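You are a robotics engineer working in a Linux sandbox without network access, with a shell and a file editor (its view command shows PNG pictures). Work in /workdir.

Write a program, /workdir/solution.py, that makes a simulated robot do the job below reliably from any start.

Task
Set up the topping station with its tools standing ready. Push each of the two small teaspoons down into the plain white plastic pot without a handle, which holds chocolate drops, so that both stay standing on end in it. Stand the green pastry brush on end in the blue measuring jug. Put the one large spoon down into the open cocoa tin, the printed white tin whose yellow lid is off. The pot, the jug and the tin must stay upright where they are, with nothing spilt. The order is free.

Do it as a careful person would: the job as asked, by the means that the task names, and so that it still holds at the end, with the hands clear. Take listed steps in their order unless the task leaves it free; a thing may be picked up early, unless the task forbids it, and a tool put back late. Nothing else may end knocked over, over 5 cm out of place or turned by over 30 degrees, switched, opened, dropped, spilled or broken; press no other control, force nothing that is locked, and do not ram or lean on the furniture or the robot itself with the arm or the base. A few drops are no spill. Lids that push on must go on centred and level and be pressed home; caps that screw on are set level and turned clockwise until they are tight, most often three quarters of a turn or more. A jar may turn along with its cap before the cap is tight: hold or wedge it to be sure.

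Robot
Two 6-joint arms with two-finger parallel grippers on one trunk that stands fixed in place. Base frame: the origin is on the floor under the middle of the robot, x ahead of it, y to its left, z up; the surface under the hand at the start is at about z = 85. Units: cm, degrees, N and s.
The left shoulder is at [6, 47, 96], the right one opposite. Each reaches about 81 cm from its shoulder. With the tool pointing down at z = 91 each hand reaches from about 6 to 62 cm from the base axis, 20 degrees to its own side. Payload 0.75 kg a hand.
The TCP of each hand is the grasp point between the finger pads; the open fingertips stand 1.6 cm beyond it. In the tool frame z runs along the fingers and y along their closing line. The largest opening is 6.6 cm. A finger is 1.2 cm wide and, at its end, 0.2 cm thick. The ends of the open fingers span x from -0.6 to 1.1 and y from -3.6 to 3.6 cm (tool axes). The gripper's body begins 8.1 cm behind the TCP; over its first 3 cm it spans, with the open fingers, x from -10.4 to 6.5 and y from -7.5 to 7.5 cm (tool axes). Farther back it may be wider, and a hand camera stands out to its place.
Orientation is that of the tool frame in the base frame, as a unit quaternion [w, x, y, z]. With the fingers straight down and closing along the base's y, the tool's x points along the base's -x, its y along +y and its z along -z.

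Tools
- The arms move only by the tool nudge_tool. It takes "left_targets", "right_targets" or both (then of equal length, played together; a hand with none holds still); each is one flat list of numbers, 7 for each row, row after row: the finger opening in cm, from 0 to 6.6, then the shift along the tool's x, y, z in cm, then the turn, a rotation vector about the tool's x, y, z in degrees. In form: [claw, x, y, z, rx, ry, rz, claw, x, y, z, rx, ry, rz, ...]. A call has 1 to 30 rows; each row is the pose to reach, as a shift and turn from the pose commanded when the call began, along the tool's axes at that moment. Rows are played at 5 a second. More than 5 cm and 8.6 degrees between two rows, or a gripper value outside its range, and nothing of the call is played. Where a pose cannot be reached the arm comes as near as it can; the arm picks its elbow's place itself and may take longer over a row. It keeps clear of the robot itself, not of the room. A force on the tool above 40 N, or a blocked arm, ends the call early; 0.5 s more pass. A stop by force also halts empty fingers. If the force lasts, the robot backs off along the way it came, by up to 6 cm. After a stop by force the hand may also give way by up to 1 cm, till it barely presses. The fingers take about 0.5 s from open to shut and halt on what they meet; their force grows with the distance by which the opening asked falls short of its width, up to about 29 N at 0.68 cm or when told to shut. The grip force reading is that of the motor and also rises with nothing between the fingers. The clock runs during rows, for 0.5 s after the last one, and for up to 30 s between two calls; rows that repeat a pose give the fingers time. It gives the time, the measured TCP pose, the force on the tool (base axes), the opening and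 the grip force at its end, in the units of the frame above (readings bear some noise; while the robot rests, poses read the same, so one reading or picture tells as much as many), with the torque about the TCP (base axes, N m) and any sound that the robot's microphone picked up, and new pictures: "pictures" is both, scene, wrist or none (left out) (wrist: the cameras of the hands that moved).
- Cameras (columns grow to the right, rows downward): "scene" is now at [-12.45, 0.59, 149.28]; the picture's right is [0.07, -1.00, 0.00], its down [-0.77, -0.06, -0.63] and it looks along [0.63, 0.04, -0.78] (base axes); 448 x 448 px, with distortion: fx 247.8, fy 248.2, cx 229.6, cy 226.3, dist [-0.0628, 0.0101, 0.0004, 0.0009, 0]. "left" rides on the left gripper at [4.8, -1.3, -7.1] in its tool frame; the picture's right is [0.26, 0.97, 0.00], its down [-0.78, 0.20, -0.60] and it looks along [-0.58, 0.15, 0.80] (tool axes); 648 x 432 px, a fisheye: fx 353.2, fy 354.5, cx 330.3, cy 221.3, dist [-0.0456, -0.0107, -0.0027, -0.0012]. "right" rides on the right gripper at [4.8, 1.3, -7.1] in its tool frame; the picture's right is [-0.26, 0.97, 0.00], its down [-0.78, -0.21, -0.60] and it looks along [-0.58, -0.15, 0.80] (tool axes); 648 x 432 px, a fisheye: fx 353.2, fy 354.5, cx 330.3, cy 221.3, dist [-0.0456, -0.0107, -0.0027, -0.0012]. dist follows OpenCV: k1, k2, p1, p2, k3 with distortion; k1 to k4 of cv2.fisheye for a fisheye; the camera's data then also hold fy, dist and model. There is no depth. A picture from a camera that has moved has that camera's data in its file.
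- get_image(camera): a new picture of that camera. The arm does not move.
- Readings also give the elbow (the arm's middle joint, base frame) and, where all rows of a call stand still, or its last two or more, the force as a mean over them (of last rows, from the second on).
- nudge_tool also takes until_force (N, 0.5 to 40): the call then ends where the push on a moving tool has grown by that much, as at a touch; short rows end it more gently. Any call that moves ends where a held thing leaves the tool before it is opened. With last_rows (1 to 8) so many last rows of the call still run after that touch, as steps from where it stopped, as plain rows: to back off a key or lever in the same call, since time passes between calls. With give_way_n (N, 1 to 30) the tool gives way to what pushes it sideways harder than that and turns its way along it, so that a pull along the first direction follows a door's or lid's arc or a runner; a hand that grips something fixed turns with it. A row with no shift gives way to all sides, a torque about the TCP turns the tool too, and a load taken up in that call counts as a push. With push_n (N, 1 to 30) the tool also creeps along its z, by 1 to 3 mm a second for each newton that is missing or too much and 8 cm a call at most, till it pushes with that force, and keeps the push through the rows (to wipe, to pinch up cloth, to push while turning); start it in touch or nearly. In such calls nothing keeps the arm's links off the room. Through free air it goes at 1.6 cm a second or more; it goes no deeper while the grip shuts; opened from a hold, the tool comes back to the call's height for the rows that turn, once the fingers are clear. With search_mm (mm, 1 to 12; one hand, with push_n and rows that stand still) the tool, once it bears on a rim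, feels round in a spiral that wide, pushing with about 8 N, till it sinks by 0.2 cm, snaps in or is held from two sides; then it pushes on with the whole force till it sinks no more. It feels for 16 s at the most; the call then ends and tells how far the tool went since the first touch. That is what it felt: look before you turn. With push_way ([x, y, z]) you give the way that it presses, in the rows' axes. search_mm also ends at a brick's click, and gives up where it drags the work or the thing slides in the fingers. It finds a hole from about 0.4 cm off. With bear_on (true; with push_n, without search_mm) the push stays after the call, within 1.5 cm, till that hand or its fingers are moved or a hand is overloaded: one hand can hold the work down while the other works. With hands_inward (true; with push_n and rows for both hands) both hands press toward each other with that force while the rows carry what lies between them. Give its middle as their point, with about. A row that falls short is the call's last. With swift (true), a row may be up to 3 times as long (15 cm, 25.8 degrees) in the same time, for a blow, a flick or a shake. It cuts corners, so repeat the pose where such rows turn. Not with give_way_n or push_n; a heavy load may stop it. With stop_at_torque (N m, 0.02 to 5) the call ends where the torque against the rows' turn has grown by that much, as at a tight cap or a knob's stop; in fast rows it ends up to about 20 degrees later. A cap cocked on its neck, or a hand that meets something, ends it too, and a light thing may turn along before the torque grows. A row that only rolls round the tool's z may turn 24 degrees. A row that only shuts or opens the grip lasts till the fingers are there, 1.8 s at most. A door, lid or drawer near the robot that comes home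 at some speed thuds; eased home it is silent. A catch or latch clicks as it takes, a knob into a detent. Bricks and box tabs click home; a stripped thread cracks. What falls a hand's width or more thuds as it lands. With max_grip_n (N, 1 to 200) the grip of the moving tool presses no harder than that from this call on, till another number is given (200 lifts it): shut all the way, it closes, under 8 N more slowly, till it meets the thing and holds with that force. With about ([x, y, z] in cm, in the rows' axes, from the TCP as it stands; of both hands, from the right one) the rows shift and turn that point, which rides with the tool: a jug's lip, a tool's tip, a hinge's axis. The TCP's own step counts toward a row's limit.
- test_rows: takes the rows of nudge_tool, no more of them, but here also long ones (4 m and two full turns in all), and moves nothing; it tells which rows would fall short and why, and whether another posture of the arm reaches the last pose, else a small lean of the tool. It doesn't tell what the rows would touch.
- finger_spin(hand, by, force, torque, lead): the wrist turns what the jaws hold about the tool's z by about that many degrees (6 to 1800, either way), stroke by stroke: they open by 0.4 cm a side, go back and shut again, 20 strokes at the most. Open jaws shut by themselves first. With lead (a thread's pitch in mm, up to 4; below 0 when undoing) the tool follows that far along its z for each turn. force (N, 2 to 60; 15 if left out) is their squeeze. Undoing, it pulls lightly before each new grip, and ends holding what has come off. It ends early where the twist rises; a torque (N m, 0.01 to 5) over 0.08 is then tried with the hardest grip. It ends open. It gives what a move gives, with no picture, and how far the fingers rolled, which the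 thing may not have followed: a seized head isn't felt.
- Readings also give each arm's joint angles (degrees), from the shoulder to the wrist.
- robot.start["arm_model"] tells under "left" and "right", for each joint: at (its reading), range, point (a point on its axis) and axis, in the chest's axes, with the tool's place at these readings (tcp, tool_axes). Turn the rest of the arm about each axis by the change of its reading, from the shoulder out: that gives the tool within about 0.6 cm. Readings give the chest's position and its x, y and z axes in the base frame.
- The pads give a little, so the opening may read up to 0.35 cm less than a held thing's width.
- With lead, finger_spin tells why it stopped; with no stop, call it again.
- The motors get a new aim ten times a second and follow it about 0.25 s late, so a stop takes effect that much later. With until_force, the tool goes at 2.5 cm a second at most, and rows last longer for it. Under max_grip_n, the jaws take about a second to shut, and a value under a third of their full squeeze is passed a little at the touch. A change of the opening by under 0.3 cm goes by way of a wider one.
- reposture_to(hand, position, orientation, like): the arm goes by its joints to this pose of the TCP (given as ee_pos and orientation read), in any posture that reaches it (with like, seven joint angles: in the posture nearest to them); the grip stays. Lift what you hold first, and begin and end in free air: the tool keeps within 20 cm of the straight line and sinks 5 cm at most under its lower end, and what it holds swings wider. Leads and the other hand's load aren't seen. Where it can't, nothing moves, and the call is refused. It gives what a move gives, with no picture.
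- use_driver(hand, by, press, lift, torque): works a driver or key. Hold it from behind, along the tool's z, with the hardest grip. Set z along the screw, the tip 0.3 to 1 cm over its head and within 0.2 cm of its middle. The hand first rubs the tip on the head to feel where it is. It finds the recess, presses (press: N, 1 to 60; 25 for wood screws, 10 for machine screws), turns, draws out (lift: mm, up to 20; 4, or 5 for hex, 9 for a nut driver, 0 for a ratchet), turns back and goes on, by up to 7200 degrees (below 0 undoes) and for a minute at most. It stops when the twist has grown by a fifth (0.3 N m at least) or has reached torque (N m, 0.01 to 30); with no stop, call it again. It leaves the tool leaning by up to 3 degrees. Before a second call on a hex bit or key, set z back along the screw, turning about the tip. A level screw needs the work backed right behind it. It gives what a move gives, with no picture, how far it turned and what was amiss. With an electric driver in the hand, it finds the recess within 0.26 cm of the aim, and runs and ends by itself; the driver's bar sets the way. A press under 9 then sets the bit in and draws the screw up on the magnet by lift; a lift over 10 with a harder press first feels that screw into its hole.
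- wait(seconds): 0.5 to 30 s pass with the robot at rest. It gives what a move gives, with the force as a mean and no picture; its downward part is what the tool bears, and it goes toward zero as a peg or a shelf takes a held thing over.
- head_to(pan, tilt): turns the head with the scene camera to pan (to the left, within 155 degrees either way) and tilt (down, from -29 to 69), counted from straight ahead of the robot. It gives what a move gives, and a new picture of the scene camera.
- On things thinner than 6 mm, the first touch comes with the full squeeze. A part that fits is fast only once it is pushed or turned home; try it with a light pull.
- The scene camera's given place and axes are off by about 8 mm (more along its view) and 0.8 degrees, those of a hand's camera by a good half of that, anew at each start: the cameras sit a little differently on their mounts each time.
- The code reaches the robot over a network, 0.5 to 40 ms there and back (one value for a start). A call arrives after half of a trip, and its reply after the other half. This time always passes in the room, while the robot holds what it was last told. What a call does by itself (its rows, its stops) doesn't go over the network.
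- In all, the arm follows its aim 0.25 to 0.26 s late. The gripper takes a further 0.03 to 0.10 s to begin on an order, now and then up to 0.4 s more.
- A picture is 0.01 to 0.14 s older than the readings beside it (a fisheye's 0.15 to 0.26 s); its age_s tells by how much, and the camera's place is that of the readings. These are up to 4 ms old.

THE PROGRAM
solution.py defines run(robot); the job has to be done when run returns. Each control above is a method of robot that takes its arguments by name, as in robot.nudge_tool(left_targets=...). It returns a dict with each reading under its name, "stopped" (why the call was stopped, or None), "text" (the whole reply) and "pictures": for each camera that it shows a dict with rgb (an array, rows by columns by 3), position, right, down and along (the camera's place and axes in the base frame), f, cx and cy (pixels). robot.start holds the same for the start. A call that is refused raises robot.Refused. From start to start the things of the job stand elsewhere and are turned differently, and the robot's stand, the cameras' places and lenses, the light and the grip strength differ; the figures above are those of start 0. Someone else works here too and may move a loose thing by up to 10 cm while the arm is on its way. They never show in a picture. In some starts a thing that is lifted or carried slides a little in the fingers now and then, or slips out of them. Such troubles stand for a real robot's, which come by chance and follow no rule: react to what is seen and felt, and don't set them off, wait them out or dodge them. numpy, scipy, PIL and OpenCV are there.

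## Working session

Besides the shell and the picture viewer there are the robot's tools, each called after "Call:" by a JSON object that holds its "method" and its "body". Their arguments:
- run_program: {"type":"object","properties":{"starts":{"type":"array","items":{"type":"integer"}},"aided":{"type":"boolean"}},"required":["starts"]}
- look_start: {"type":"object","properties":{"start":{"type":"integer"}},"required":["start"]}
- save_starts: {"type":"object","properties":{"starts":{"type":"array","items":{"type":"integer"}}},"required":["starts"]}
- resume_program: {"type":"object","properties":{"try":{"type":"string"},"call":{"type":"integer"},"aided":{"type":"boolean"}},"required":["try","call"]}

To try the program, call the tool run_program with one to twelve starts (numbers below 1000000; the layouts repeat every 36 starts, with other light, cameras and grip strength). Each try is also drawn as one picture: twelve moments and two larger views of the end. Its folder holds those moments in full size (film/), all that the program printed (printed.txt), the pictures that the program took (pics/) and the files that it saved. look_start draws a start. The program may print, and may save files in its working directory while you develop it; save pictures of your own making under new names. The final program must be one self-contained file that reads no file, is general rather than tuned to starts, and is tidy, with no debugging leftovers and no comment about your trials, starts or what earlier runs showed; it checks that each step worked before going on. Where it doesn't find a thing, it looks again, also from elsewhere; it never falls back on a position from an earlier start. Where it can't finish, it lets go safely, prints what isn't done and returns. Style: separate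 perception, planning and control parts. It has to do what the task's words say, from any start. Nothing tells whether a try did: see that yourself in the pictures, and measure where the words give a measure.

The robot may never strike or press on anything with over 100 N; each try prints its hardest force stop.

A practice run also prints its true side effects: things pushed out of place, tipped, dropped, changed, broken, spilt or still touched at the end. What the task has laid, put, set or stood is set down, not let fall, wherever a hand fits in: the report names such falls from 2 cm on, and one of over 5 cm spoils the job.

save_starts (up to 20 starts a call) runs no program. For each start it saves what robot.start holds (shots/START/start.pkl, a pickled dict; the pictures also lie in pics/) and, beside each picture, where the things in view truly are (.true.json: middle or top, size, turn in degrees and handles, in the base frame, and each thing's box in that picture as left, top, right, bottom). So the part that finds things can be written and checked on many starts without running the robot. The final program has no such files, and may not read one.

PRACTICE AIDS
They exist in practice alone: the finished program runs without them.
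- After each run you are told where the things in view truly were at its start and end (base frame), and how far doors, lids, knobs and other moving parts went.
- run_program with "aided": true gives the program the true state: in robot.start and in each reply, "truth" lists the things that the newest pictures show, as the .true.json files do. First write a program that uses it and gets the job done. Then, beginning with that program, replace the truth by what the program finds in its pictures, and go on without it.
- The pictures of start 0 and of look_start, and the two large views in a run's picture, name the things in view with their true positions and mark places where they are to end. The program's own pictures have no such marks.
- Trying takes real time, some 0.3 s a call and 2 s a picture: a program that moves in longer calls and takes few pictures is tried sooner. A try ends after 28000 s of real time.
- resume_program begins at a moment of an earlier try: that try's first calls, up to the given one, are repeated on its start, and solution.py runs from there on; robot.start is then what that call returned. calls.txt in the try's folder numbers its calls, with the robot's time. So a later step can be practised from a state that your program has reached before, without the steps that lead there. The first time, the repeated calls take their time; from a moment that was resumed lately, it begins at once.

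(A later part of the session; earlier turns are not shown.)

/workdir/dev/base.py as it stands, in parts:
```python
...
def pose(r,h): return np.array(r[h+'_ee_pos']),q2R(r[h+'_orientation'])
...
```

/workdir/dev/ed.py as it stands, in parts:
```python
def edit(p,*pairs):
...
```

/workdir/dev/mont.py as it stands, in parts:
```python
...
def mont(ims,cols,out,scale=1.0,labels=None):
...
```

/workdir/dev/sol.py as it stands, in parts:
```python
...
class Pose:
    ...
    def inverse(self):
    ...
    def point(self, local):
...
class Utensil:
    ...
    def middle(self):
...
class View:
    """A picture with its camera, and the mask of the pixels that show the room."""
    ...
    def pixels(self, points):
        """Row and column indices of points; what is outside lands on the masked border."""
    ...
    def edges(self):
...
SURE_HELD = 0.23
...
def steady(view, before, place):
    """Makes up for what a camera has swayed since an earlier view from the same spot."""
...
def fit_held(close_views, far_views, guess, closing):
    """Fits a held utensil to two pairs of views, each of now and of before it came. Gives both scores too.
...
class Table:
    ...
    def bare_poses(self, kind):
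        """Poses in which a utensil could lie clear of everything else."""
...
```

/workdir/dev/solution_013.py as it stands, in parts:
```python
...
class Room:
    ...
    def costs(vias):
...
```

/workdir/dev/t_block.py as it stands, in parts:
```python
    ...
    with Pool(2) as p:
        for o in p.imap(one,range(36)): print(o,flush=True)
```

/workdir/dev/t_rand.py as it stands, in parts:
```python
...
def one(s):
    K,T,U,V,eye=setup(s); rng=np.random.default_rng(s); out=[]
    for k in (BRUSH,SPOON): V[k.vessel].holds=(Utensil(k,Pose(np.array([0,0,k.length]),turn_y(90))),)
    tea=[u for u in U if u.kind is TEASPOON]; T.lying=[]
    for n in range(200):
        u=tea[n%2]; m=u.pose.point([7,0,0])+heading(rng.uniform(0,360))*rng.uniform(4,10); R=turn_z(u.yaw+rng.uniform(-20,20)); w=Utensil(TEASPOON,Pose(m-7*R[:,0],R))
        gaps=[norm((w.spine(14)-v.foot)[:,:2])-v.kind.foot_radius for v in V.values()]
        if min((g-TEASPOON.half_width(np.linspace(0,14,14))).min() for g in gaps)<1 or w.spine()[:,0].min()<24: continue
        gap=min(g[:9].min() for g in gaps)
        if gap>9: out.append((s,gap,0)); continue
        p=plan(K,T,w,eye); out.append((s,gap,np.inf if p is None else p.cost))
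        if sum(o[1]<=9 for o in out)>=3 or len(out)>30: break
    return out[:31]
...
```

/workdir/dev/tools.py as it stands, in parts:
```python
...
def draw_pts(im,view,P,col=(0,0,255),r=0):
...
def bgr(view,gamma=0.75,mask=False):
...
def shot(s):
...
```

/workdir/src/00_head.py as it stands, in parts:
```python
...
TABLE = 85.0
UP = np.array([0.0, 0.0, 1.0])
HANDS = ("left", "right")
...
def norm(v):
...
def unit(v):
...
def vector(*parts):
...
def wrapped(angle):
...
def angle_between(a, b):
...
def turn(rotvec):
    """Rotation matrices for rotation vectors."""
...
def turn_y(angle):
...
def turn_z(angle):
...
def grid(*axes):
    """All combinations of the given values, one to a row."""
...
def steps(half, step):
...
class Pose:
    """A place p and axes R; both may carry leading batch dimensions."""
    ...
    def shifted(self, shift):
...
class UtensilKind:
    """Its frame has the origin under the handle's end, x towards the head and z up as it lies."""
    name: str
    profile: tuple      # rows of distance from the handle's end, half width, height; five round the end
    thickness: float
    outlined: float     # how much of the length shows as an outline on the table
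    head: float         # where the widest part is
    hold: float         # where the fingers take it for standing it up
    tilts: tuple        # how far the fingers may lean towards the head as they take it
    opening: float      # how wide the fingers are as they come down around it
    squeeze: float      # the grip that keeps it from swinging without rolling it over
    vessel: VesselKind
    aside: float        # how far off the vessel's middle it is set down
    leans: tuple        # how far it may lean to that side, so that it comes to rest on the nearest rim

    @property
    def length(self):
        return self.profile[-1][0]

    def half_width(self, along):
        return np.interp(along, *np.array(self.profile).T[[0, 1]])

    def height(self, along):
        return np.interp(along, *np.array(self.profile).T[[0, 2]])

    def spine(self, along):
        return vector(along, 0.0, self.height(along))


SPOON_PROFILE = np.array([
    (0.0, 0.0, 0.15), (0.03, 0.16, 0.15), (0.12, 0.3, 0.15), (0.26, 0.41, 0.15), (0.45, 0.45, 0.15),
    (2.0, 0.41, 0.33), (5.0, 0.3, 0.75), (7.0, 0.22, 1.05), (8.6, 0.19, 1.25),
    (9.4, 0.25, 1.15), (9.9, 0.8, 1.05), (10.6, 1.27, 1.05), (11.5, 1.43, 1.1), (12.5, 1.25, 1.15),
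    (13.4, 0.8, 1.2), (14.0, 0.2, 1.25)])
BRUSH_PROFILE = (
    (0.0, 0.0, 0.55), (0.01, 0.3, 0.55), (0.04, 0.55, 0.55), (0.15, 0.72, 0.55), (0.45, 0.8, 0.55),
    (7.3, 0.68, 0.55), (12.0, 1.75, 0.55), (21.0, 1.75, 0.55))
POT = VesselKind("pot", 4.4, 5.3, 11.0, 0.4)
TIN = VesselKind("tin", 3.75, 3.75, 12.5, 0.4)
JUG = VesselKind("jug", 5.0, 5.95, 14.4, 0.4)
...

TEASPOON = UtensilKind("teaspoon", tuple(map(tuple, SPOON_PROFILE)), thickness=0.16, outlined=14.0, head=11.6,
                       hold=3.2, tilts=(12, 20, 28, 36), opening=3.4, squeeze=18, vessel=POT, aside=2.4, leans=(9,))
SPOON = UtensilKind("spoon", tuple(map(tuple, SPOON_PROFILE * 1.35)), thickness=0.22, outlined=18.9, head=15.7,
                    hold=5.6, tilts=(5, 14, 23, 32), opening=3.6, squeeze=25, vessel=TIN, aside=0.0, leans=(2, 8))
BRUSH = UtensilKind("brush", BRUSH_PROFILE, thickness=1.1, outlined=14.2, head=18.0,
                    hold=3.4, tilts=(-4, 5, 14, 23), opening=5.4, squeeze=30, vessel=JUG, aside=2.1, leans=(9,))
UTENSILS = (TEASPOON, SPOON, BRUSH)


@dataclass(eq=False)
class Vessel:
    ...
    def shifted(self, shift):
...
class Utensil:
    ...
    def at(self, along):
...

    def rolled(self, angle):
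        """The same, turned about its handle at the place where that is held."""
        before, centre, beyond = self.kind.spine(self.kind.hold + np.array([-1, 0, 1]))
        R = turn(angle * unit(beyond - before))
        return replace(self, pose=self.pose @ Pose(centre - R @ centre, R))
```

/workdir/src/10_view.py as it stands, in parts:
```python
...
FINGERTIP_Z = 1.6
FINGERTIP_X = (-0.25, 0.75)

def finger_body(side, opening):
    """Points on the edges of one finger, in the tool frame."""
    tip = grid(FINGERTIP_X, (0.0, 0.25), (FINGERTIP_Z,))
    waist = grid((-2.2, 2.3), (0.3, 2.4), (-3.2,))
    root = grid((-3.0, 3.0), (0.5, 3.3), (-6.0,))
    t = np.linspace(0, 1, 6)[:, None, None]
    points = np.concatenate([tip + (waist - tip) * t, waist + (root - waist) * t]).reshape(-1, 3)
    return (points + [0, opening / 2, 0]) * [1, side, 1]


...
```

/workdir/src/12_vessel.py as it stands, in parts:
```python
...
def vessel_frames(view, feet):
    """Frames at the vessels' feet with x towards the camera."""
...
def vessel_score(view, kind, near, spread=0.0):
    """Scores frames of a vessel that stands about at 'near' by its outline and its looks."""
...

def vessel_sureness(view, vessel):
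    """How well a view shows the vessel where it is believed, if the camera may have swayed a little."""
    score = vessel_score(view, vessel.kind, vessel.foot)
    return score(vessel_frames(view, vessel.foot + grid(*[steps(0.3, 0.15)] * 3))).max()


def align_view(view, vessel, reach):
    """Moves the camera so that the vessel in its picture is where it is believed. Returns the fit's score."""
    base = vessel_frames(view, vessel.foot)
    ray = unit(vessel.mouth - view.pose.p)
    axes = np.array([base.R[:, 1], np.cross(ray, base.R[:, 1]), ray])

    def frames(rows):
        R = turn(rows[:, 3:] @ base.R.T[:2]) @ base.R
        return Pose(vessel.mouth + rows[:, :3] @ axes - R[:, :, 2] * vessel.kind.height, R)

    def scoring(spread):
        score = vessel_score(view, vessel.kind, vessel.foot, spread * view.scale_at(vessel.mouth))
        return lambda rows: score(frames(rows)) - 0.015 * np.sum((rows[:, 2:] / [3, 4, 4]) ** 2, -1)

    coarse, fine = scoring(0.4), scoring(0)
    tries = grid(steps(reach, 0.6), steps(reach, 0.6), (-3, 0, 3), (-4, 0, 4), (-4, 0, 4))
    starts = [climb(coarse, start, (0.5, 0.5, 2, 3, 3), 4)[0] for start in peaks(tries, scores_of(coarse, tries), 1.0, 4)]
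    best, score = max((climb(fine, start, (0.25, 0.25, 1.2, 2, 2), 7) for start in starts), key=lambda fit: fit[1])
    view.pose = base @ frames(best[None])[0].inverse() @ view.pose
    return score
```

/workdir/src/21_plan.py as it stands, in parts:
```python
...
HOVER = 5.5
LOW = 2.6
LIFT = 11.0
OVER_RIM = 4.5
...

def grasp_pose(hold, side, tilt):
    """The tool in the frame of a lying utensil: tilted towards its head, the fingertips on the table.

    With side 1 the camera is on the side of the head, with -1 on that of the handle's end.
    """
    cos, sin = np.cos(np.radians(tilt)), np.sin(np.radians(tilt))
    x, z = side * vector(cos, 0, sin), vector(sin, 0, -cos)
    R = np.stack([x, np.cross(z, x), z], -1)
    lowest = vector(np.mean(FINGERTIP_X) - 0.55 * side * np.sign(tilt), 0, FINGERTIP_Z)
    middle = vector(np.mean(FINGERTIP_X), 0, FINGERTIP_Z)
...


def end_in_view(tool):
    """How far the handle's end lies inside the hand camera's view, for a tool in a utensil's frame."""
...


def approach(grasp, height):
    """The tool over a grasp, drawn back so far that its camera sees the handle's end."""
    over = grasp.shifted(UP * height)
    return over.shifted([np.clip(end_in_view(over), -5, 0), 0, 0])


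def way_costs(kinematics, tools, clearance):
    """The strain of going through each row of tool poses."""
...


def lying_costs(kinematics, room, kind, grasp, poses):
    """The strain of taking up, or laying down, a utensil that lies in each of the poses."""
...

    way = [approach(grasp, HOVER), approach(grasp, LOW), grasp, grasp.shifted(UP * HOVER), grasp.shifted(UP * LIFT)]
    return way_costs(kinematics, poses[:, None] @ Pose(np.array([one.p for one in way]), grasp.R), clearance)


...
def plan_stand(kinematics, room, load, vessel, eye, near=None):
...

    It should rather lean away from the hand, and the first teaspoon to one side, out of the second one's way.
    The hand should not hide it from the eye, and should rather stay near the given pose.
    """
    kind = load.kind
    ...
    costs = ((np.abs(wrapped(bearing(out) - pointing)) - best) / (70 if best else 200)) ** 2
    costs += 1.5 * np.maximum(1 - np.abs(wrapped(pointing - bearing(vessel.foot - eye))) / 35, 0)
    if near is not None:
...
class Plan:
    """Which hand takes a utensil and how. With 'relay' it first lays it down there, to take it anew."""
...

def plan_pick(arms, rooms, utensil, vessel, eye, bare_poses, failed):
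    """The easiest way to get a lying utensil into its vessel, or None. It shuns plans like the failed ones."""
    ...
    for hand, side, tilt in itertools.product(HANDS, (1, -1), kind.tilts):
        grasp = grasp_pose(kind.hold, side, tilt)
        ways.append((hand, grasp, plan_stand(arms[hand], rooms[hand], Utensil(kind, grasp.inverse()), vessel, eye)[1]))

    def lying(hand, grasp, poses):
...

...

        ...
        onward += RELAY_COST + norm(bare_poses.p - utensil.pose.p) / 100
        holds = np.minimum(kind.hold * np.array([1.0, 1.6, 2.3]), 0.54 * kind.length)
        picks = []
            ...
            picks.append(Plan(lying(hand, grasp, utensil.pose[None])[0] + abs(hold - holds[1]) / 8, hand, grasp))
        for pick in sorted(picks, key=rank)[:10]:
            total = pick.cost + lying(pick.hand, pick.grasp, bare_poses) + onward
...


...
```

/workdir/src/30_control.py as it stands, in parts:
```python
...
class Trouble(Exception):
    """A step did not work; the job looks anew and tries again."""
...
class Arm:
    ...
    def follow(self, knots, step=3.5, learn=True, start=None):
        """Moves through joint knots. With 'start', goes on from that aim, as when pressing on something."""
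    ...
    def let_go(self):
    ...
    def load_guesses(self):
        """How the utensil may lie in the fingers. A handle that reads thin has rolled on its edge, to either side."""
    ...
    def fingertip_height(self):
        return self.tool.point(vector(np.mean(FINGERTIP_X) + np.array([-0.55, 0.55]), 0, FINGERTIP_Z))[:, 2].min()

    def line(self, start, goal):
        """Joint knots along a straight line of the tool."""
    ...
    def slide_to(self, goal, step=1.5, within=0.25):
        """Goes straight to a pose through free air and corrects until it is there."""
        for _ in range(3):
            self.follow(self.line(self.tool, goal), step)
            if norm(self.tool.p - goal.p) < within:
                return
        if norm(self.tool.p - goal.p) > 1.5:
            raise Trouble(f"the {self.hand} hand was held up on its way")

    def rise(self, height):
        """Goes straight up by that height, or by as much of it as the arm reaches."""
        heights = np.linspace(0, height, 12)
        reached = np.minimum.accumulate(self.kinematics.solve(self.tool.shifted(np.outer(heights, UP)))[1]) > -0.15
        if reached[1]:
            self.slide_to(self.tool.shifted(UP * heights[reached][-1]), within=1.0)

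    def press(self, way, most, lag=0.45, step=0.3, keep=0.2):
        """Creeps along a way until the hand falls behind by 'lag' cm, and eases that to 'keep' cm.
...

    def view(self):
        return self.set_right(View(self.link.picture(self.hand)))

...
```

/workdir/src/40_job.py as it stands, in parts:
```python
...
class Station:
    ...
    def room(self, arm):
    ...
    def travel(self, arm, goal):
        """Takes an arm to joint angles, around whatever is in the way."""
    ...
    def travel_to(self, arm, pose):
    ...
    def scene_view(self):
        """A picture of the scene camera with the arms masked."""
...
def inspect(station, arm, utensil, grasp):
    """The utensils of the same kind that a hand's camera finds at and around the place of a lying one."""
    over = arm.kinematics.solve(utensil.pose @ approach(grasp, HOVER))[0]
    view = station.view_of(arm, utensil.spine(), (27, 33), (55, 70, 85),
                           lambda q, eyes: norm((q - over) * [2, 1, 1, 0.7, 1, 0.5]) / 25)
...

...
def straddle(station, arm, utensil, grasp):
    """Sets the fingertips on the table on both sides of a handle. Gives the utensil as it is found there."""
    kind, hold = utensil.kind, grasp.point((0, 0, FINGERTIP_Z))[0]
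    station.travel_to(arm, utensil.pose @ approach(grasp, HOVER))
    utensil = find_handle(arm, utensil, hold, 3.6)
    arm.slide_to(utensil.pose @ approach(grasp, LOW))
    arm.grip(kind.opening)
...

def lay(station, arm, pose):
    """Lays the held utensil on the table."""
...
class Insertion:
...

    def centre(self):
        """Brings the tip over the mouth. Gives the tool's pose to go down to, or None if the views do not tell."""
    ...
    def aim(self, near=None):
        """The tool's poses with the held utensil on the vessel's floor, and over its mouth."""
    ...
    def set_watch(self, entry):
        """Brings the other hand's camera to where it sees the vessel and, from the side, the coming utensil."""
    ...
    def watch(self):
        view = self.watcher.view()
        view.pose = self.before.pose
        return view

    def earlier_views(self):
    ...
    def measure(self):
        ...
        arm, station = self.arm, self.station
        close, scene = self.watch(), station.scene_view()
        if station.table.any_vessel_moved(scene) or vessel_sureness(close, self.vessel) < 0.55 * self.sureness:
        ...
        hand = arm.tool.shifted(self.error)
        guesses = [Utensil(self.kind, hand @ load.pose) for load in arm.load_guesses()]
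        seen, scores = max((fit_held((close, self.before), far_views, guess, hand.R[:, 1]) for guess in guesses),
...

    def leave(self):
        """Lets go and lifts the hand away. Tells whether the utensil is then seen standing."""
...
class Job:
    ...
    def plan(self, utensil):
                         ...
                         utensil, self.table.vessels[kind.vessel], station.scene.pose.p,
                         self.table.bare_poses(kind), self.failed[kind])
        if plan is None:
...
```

```bash
cd /workdir; python - <<'E'
import sys; sys.path.insert(0,'dev')
from ed import edit
edit('src/21_plan.py',(('def grasp_pose(','def end_in_view('),'''def grasp_pose(kind, hold, side, tilt, roll=0):
    """The tool in the frame of a lying utensil: tilted towards its head, the open fingers down on the table.

    With side 1 the camera is on the side of the head, with -1 on that of the handle's end.
    """
    R = turn(vector(roll, 0, 0)) @ turn_y(180 - tilt) @ turn_z(90 + 90 * side)
    tips = fingertips(kind.opening) @ R.T
    return Pose(vector(hold - tips[:, 0].mean(), -tips[:, 1].mean(), -tips[:, 2].min()), R)


'''),
('''    """The tool over a grasp, drawn back so far that its camera sees the handle's end."""
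    over = grasp.shifted(UP * height)
    return over.shifted([np.clip(end_in_view(over), -5, 0), 0, 0])''',
'''    """The tool over a grasp. Near the handle's end it is drawn back so far that its camera sees that."""
    over = grasp.shifted(UP * height)
    near_end = end_in_view(grasp) > -3.3
    return over.shifted([np.clip(end_in_view(over), -5, 0) * near_end, 0, 0])'''),
("grasp = grasp_pose(kind.hold, side, tilt)","grasp = grasp_pose(kind, kind.hold, side, tilt)"),
(("        holds = np.minimum(","        for pick in sorted"),'''        picks = [Plan(lying(hand, grasp, utensil.pose[None])[0] + cost, hand, grasp)
                 for hand, (grasp, cost) in itertools.product(HANDS, relay_grasps(kind))]
'''),
('''def plan_pick(''','''def relay_grasps(kind):
    """Grasps that will do for moving a utensil on the table, with their costs."""
    usual, far = np.minimum(kind.hold * np.array([1.6, 2.4]), 0.55 * kind.length)
    holds = [(kind.hold, 0), (usual, 0), (far, 0)] + [(far, roll) for roll in kind.rolls]
    for side, tilt, (hold, roll) in itertools.product((1, -1), steps(36, 12), holds):
        yield grasp_pose(kind, hold, side, tilt, roll), abs(hold - usual) / 8 + abs(roll) / 8


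def plan_pick('''))
edit('src/10_view.py',('''def finger_body(''','''def fingertips(opening):
    """The corners of both fingers' ends, in the tool frame."""
    return grid(FINGERTIP_X, (-opening / 2, opening / 2), (FINGERTIP_Z,))


def finger_body('''))
edit('src/00_head.py',('''    opening: float ''','''    rolls: tuple        # how far they may lean sideways, to get it from beside a vessel
    opening: float '''),
(('TEASPOON = Ut','UTENSILS ='),'''TEASPOON = UtensilKind("teaspoon", tuple(map(tuple, SPOON_PROFILE)), thickness=0.16, outlined=14.0, head=11.6,
                       hold=3.2, tilts=(12, 20, 28, 36), rolls=(-22, -11, 11, 22), opening=3.4, squeeze=18,
                       vessel=POT, aside=2.4, leans=(9,))
SPOON = UtensilKind("spoon", tuple(map(tuple, SPOON_PROFILE * 1.35)), thickness=0.22, outlined=18.9, head=15.7,
                    hold=5.6, tilts=(5, 14, 23, 32), rolls=(-24, -12, 12, 24), opening=3.6, squeeze=25,
                    vessel=TIN, aside=0.0, leans=(2, 8))
BRUSH = UtensilKind("brush", BRUSH_PROFILE, thickness=1.1, outlined=14.2, head=18.0,
                    hold=3.4, tilts=(-4, 5, 14, 23), rolls=(-11, 11), opening=5.4, squeeze=30,
                    vessel=JUG, aside=2.1, leans=(9,))
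'''))
E
dev/build.sh dev/logger.py; cd dev; python - <<'E'
from tools import *
import importlib.util
sp=importlib.util.spec_from_file_location('old','/workdir/dev/solution_013.py'); old=importlib.util.module_from_spec(sp); sys.modules['old']=old; sp.loader.exec_module(old)
for side in (1,-1):
  for tilt in (-24,5,28):
    a=old.grasp_pose(3.2,side,tilt); b=grasp_pose(TEASPOON,3.2,side,tilt); print(a.p,b.p,np.abs(a.R-b.R).max().round(3))
for k in UTENSILS: print(k.name,[round(float(end_in_view(grasp_pose(k,k.hold,-1,t))),1) for t in k.tilts],[[round(float(end_in_view(grasp_pose(k,h,-1,t))),1) for t in (-36,0,36)] for h in np.minimum(k.hold * np.array([1.6, 2.4]), 0.55 * k.length)])
E
time OMP_NUM_THREADS=1 timeout 560 python t_rand.py
```

```text
[3.6 0.  1.8] [ 3.6 -0.   1.8] 0.0
[2.8 0.  1.6] [ 2.8 -0.   1.6] 0.0
[2.2 0.  1.6] [ 2.2 -0.   1.5] 0.0
[4.1 0.  1.6] [ 4.1 -0.   1.6] 0.0
[3.3 0.  1.7] [ 3.3 -0.   1.7] 0.0
[2.7 0.  1.8] [ 2.7 -0.   1.8] 0.0
teaspoon [-1.0, -0.9, -0.8, -0.6] [[-1.8, -3.0, -2.2], [-3.9, -5.5, -4.2]]
spoon [-3.4, -3.3, -3.1, -2.7] [[-4.9, -6.8, -5.3], [-6.1, -8.2, -6.4]]
brush [-1.2, -1.2, -1.2, -1.1] [[-2.1, -3.3, -2.4], [-4.3, -6.0, -4.6]]
0 3 10 none 3 >14: 4 median 11.5
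3 5 9 none 2 >14: 3 median 10.6
5 7 33 none 1 >14: 5 median 8.7
7 9 48 none 1 >14: 3 median 8.3
all 444 none 7
real	1m44.096s
user	2m32.786s
sys	0m9.256s
```

```bash
cd /workdir; python - <<'E'
import sys; sys.path.insert(0,'dev')
from ed import edit
edit('src/21_plan.py',(('def approach(','def way_costs('),'''def hold_of(grasp):
    """How far from the handle's end a grasp has the fingertips."""
    return grasp.point((np.mean(FINGERTIP_X), 0, FINGERTIP_Z))[0]


def approach(kind, grasp, height):
    """The tool over a grasp. For one near the handle's end it is drawn back so far that its camera sees that."""
    over = grasp.shifted(UP * height)
    return over.shifted([np.clip(end_in_view(over), -5, 0) * (hold_of(grasp) < 1.2 * kind.hold), 0, 0])


'''),
("way = [approach(grasp, HOVER), approach(grasp, LOW), grasp, grasp.shifted(UP * HOVER), grasp.shifted(UP * LIFT)]",
 "way = [approach(kind, grasp, HOVER), approach(kind, grasp, LOW), grasp,\n           grasp.shifted(UP * HOVER), grasp.shifted(UP * LIFT)]"))
edit('src/40_job.py',("approach(grasp, HOVER))[0]","approach(utensil.kind, grasp, HOVER))[0]"),("approach(grasp, HOVER))\n","approach(kind, grasp, HOVER))\n"),("approach(grasp, LOW)","approach(kind, grasp, LOW)"),
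("grasp.point((0, 0, FINGERTIP_Z))[0]","hold_of(grasp)"))
edit('dev/t_rand.py',("out.append((s,gap,np.inf if p is None else p.cost))","out.append((s,gap,np.inf if p is None else p.cost))\n        if p is None or p.cost>16: print(s,p and round(p.cost),w.middle.round(),round(w.yaw),round(gap,1),{k.name:(v.foot[:2].round(),w.pose.inverse().point(v.foot)[:2].round()) for k,v in V.items()},V[JUG].handle_bearings,flush=True)"))
E
dev/build.sh dev/logger.py; cd dev; time OMP_NUM_THREADS=1 timeout 560 python t_rand.py | sed 's/array//g'
```

```text
2 None [47. 21. 86.] -65 1.5 {'pot': (([61.,  4.]), ([29.,  6.])), 'jug': (([ 63., -28.]), ([58., -6.])), 'tin': (([50., 28.]), ([2., 5.]))} (52.0,)
4 17 [53. 24. 86.] -93 5.5 {'pot': (([63., 12.]), ([18., 11.])), 'jug': (([ 50., -13.]), ([45., -1.])), 'tin': (([62., 26.]), ([5., 9.]))} (-83.0,)
14 None [47.  2. 86.] -70 3.5 {'pot': (([54.,  4.]), ([8., 8.])), 'jug': (([ 60., -26.]), ([37.,  3.])), 'tin': (([57., 16.]), ([-3., 14.]))} (126.0,)
20 None [58. -8. 86.] 121 2.5 {'pot': (([ 68., -16.]), ([-5., -5.])), 'jug': (([ 61., -40.]), ([-21.,  14.])), 'tin': (([52.,  3.]), ([20., -1.]))} (28.0,)
19 None [ 56. -21.  86.] 19 3.9 {'pot': (([ 57., -30.]), ([ 5., -8.])), 'jug': (([ 48., -52.]), ([-11., -26.])), 'tin': (([58., -0.]), ([15., 19.]))} (111.0,)
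25 None [52.  9. 86.] 31 8.6 {'pot': (([69., 15.]), ([25., -3.])), 'jug': (([58., -5.]), ([  4., -15.])), 'tin': (([50., 22.]), ([11., 12.]))} (3.0,)
24 None [55. -8. 86.] 79 1.9 {'pot': (([ 60., -15.]), ([ 1., -6.])), 'jug': (([ 67., -37.]), ([-19., -17.])), 'tin': (([56.,  4.]), ([20.,  1.]))} (167.0,)
25 None [51.  7. 86.] 62 6.2 {'pot': (([69., 15.]), ([ 23., -12.])), 'jug': (([58., -5.]), ([ -1., -11.])), 'tin': (([50., 22.]), ([19.,  8.]))} (3.0,)
28 19 [48. 12. 86.] 94 6.8 {'pot': (([68.,  8.]), ([  2., -20.])), 'jug': (([ 60., -16.]), ([-21., -10.])), 'tin': (([49., 24.]), ([19., -2.]))} (-2.0,)
31 17 [ 51. -14.  86.] 112 3.2 {'pot': (([ 59., -12.]), ([ 6., -8.])), 'jug': (([ 54., -31.]), ([-10.,   4.])), 'tin': (([47., 16.]), ([36., -7.]))} (-4.0,)
0 3 10 none 3 >14: 4 median 11.5
3 5 9 none 2 >14: 3 median 10.6
5 7 33 none 1 >14: 5 median 8.7
7 9 48 none 1 >14: 3 median 8.3
all 444 none 7
real	1m42.436s
user	2m30.477s
sys	0m9.467s
```

```bash
cd /workdir/dev; sed -i 's/p.imap(one,range(36))/p.imap(one,list(map(int,sys.argv[1:])) or range(36))/' t_block.py; time OMP_NUM_THREADS=1 timeout 560 python t_block.py 1 2 3 4 6 8 14 18 20 25 28 30 31
```

```text
 1 | t g11.2 l  7.0R r  8.6R  | t g23.0 r  2.7  r  3.7   | s g21.4 l  0.1  l  0.1   | b g20.4 r  0.1  r  0.1  
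 2 | t g 3.2 l  9.9R l 12.3R  | t g11.0 r  8.6R r  9.0R  | s g 7.2 l  0.2  l  0.2   | b g16.0 r  0.1  r  0.1  
 3 | t g11.3 r  8.4  r  8.9R  | t g 9.3 r  8.9R r  9.4R  | s g16.1 l  0.3  l  0.3   | b g 9.9 r  1.8  r  1.8  
 4 | t g 7.8 l  9.4R l 10.8R  | t g26.3 l  3.2  l  4.4   | s g21.6 l  0.1  l  0.1   | b g10.8 r  2.8  r  2.8  
 6 | t g11.8 r  9.4R r 10.0R  | t g 8.3 l  7.5  l  8.7   | s g 6.2 l  0.1  l  0.1   | b g14.8 r  0.1  r  0.1  
 8 | t g12.2 l  4.8  l  9.3   | t g14.7 l  4.0  l  4.6   | s g16.6 l  0.1  l  0.1   | b g28.8 r  0.6  r  0.6  
14 | t g 5.0 l  2.8  l 11.7R  | t g14.4 l  2.3  l  3.8   | s g 4.9 l  4.2R l  4.2R  | b g18.9 r  0.1  r  0.1  
18 | t g10.4 l  5.0  l  8.4R  | t g19.6 l  3.0  l  3.8   | s g 9.9 l  0.3  l  0.3   | b g19.0 r  0.1  r  0.1  
20 | t g11.1 r  5.1  r  8.2   | t g21.8 r  3.9  r  4.1   | s g19.4 l  0.2  l  0.2   | b g19.4 r  0.1  r  0.1  
25 | t g 7.9 l  5.7  l  7.9   | t g16.0 l  4.1  l  6.3   | s g15.7 l  0.1  l  0.1   | b g12.6 r  0.4  r  0.4  
28 | t g26.8 r  9.0R r 10.8R  | t g13.7 l  9.4R r 11.4R  | s g 5.4 l  4.2R l  4.2R  | b g16.8 r  0.1  r  0.1  
30 | t g 9.8 r  4.1  r  4.1   | t g 3.5 l  8.8R l  9.0R  | s g13.5 l  0.2  l  0.2   | b g12.5 r  0.4  r  0.4  
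31 | t g 5.3 r  9.2R r 10.7R  | t g20.5 r  2.5  r  3.6   | s g10.2 l  0.1  l  0.1   | b g19.2 r  0.1  r  0.1  
real	0m47.674s
user	1m11.833s
sys	0m5.930s
```

```bash
cd /workdir; python - <<'E'
import sys; sys.path.insert(0,'dev')
from ed import edit
edit('src/00_head.py',(('    def rolled(self, angle):',None),'''    def turned(self, axis, angle):
        """The same, turned about the place where it is held."""
        centre, R = self.at(self.kind.hold), turn(angle * unit(axis))
        return replace(self, pose=Pose(centre - R @ centre, R) @ self.pose)

    def rolled(self, angle):
        return self.turned(self.at(self.kind.hold + 1) - self.at(self.kind.hold - 1), angle)

    def swung(self, angle):
        """For one in a tool's frame: the same, with its head swung the way the fingers point."""
        return self.turned(np.cross(self.pose.R[:, 0], (0, 0, 1)), angle)
'''))
edit('src/30_control.py',
("        return self.tool.point(vector(np.mean(FINGERTIP_X) + np.array([-0.55, 0.55]), 0, FINGERTIP_Z))[:, 2].min()","        return self.tool.point(fingertips(self.opening))[:, 2].min()"),
('''    def view(self):''','''    def unload(self):
        """Lifts the hand just so far that it no longer presses down."""
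        origin = self.tool
        for height in np.arange(0.25, 1.1, 0.15):
            self.follow(self.line(self.tool, origin.shifted(UP * height)), learn=False)
            if self.tool.p[2] > origin.p[2] + 0.1:
                return

    def view(self):'''))
edit('src/21_plan.py',
('''    It should rather lean away from the hand, and the first teaspoon to one side, out of the second one's way.
''','''    It should rather lean away from the hand, and the first teaspoon to one side, out of the second one's way.
    The brush should lean over its broad side, since on a corner it may topple any way.
'''),
('''    costs += 1.5 * np.maximum(1 - np.abs(wrapped(pointing''','''    costs += 5 * (kind is BRUSH) * np.sum(out * poses.R[:, :, 1], -1) ** 2
    costs += 1.5 * np.maximum(1 - np.abs(wrapped(pointing'''))
edit('src/12_vessel.py',(('def vessel_sureness(','def align_view('),'''def vessel_sureness(view, vessel):
    """How well a view shows the vessel where it is believed."""
    score = vessel_score(view, vessel.kind, vessel.foot)
    return score(vessel_frames(view, vessel.foot + grid(*[steps(0.3, 0.15)] * 3))).max()


'''))
edit('src/40_job.py',
(('def lay(','# ====='),'''def lay(station, arm, pose, hang=0.0):
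    """Lays the held utensil on the table. It may hang lower by 'hang' cm than it did when it was taken."""
    tool = (pose @ arm.grasp).shifted(UP * hang)
    station.travel_to(arm, tool.shifted(UP * HOVER))
    arm.slide_to(tool.shifted(UP * 2.0))
    arm.press(-UP, 4.5 + hang, lag=0.45 + hang / 25, step=0.3 + hang / 25)
    arm.let_go()
    arm.rise(LIFT)


def put_back(station, arm):
    """Lays the held utensil on the nearest bare place, as flat as the way it lies in the fingers allows."""
    kind, hold, way = arm.load.kind, hold_of(arm.grasp), arm.load.pose.R[:, 0]
    arm.grasp = grasp_pose(kind, hold, np.copysign(1, way[0]), min(90 - angle_between(way, (0, 0, 1)), 36))
    poses = station.table.bare_poses(kind, station.scene)
    costs = lying_costs(arm.kinematics, station.room(arm), kind, arm.grasp, poses) + norm(poses.p - arm.tool.p) / 30
    if not np.isfinite(costs).any():
        raise Trouble(f"there is no place to lay the {kind.name}")
    lay(station, arm, poses[np.argmin(costs)], kind.length - hold - 3)


'''),
(('''        for _ in range(3):
            entry = self.aim()[1]''','    def centre('),'''        for _ in range(3):
            entry = self.aim()[1]
            self.set_watch(entry)
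            self.station.travel_to(self.arm, entry)
            tool = self.centre()
            if tool and self.lower(tool):
                return self.leave()
            self.station.travel(self.arm, waiting)
        if not tool:
            self.arm.load = self.arm.load.swung(30)
        raise Trouble("it does not go in" if tool else "it is not seen in the hand")

'''),
('''        view.pose = self.before.pose
        return view
''','''        view.pose = self.before.pose
        return steady(view, self.before, self.vessel.mouth)
'''),
("close, scene = self.watch(), station.scene_view()","close, scene = self.watch(), steady(station.scene_view(), station.scene, self.vessel.mouth)"),
(('''        guesses = [Utensil(self.kind, hand @ load.pose)''','    def leave('),'''        for swing in (0, 55):
            guesses = [Utensil(self.kind, hand @ load.swung(swing).pose) for load in arm.load_guesses()]
            seen, scores = max((fit_held((close, self.before), far_views, guess, hand.R[:, 1]) for guess in guesses),
                               key=lambda fit: sum(fit[1]))
            if scores[0] >= SURE_HELD:
                break
        if min(scores) < SURE_HELD:
            if scores[0] >= SURE_HELD:
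                self.earlier = (close, self.before, arm.tool)
            return False
        self.error = self.error + seen.at(self.kind.hold) - guesses[0].at(self.kind.hold)
        arm.load = Utensil(self.kind, arm.tool.shifted(self.error).inverse() @ seen.pose)
        if self.earlier:    # two views of one hand tell the distance no better than the readings do
            ray = unit(seen.middle - close.pose.p)
            self.error = self.error - 0.5 * (self.error @ ray) * ray
        return True

    def lower(self, tool):
        """Takes the utensil in and pushes it down to the vessel's floor. If it sticks, takes it out again."""
        arm, entry = self.arm, self.arm.tool
        if not arm.press(-UP, OVER_RIM + 2, lag=1.2, step=1.0):
            arm.slide_to(tool.shifted(UP * 2.4), step=0.8)
            arm.press(-UP, 7.0, lag=1.3, step=0.5)
            if arm.tool.p[2] < tool.p[2] + 2:
                arm.unload()
                return True
        arm.slide_to(entry, step=0.8)
        return False

'''),
("self.table.bare_poses(kind), self.failed[kind])","self.table.bare_poses(kind, station.scene), self.failed[kind])"),
)
E
cat > dev/x.py <<'E'
from tools import *
ims=[];labs=[]
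for s in (3,14,22,31):
    st,U,V=shot(s); v=View(st['pictures']['scene'],2)
    rows = grid(np.arange(30, 58, 2), np.arange(-40, 41, 2), (TABLE,))
    busy=cv2.GaussianBlur(v.edges.any,(0,0),4)
    b=busy[v.pixels(rows)]; print(s,np.percentile(b,[10,50,70,80,90,97]))
    im=bgr(v); draw_pts(im,v,rows[b>0.2],(0,0,255),2); draw_pts(im,v,rows[(b>0.1)&(b<=.2)],(0,255,255),2); draw_pts(im,v,rows[b<=0.1],(0,255,0),1)
    ims.append(im[200:640,130:770]); labs.append(str(s))
mont(ims,2,'m.png',labels=labs)
E
dev/build.sh dev/logger.py; cd dev; rm -f m.png; OMP_NUM_THREADS=1 timeout 100 python x.py
```

```text
3 [0.   0.01 0.05 0.24 0.54 0.7 ]
14 [0.   0.   0.06 0.16 0.32 0.59]
22 [0.   0.01 0.09 0.22 0.41 0.58]
31 [0.   0.01 0.05 0.14 0.33 0.49]
```

View /workdir/dev/m.png

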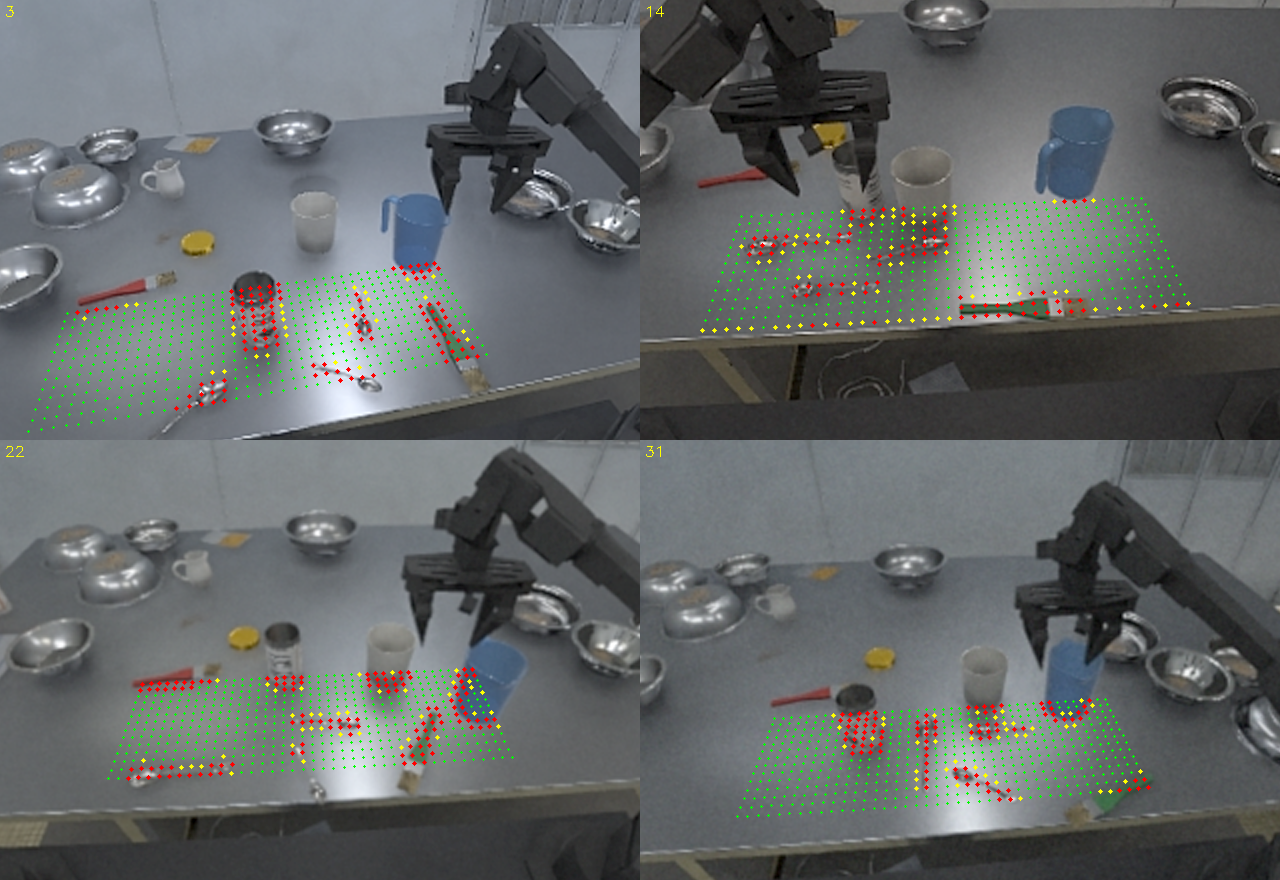

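```bash
cd /workdir && ls && wc -l src/*
```

```text
dev
pics
runs
shots
solution.py
src
start0
  239 src/00_head.py
  256 src/10_view.py
  103 src/11_flat.py
  123 src/12_vessel.py
  133 src/13_held.py
  117 src/14_table.py
  172 src/20_arm.py
  185 src/21_plan.py
  215 src/30_control.py
  469 src/40_job.py
 2012 total
```

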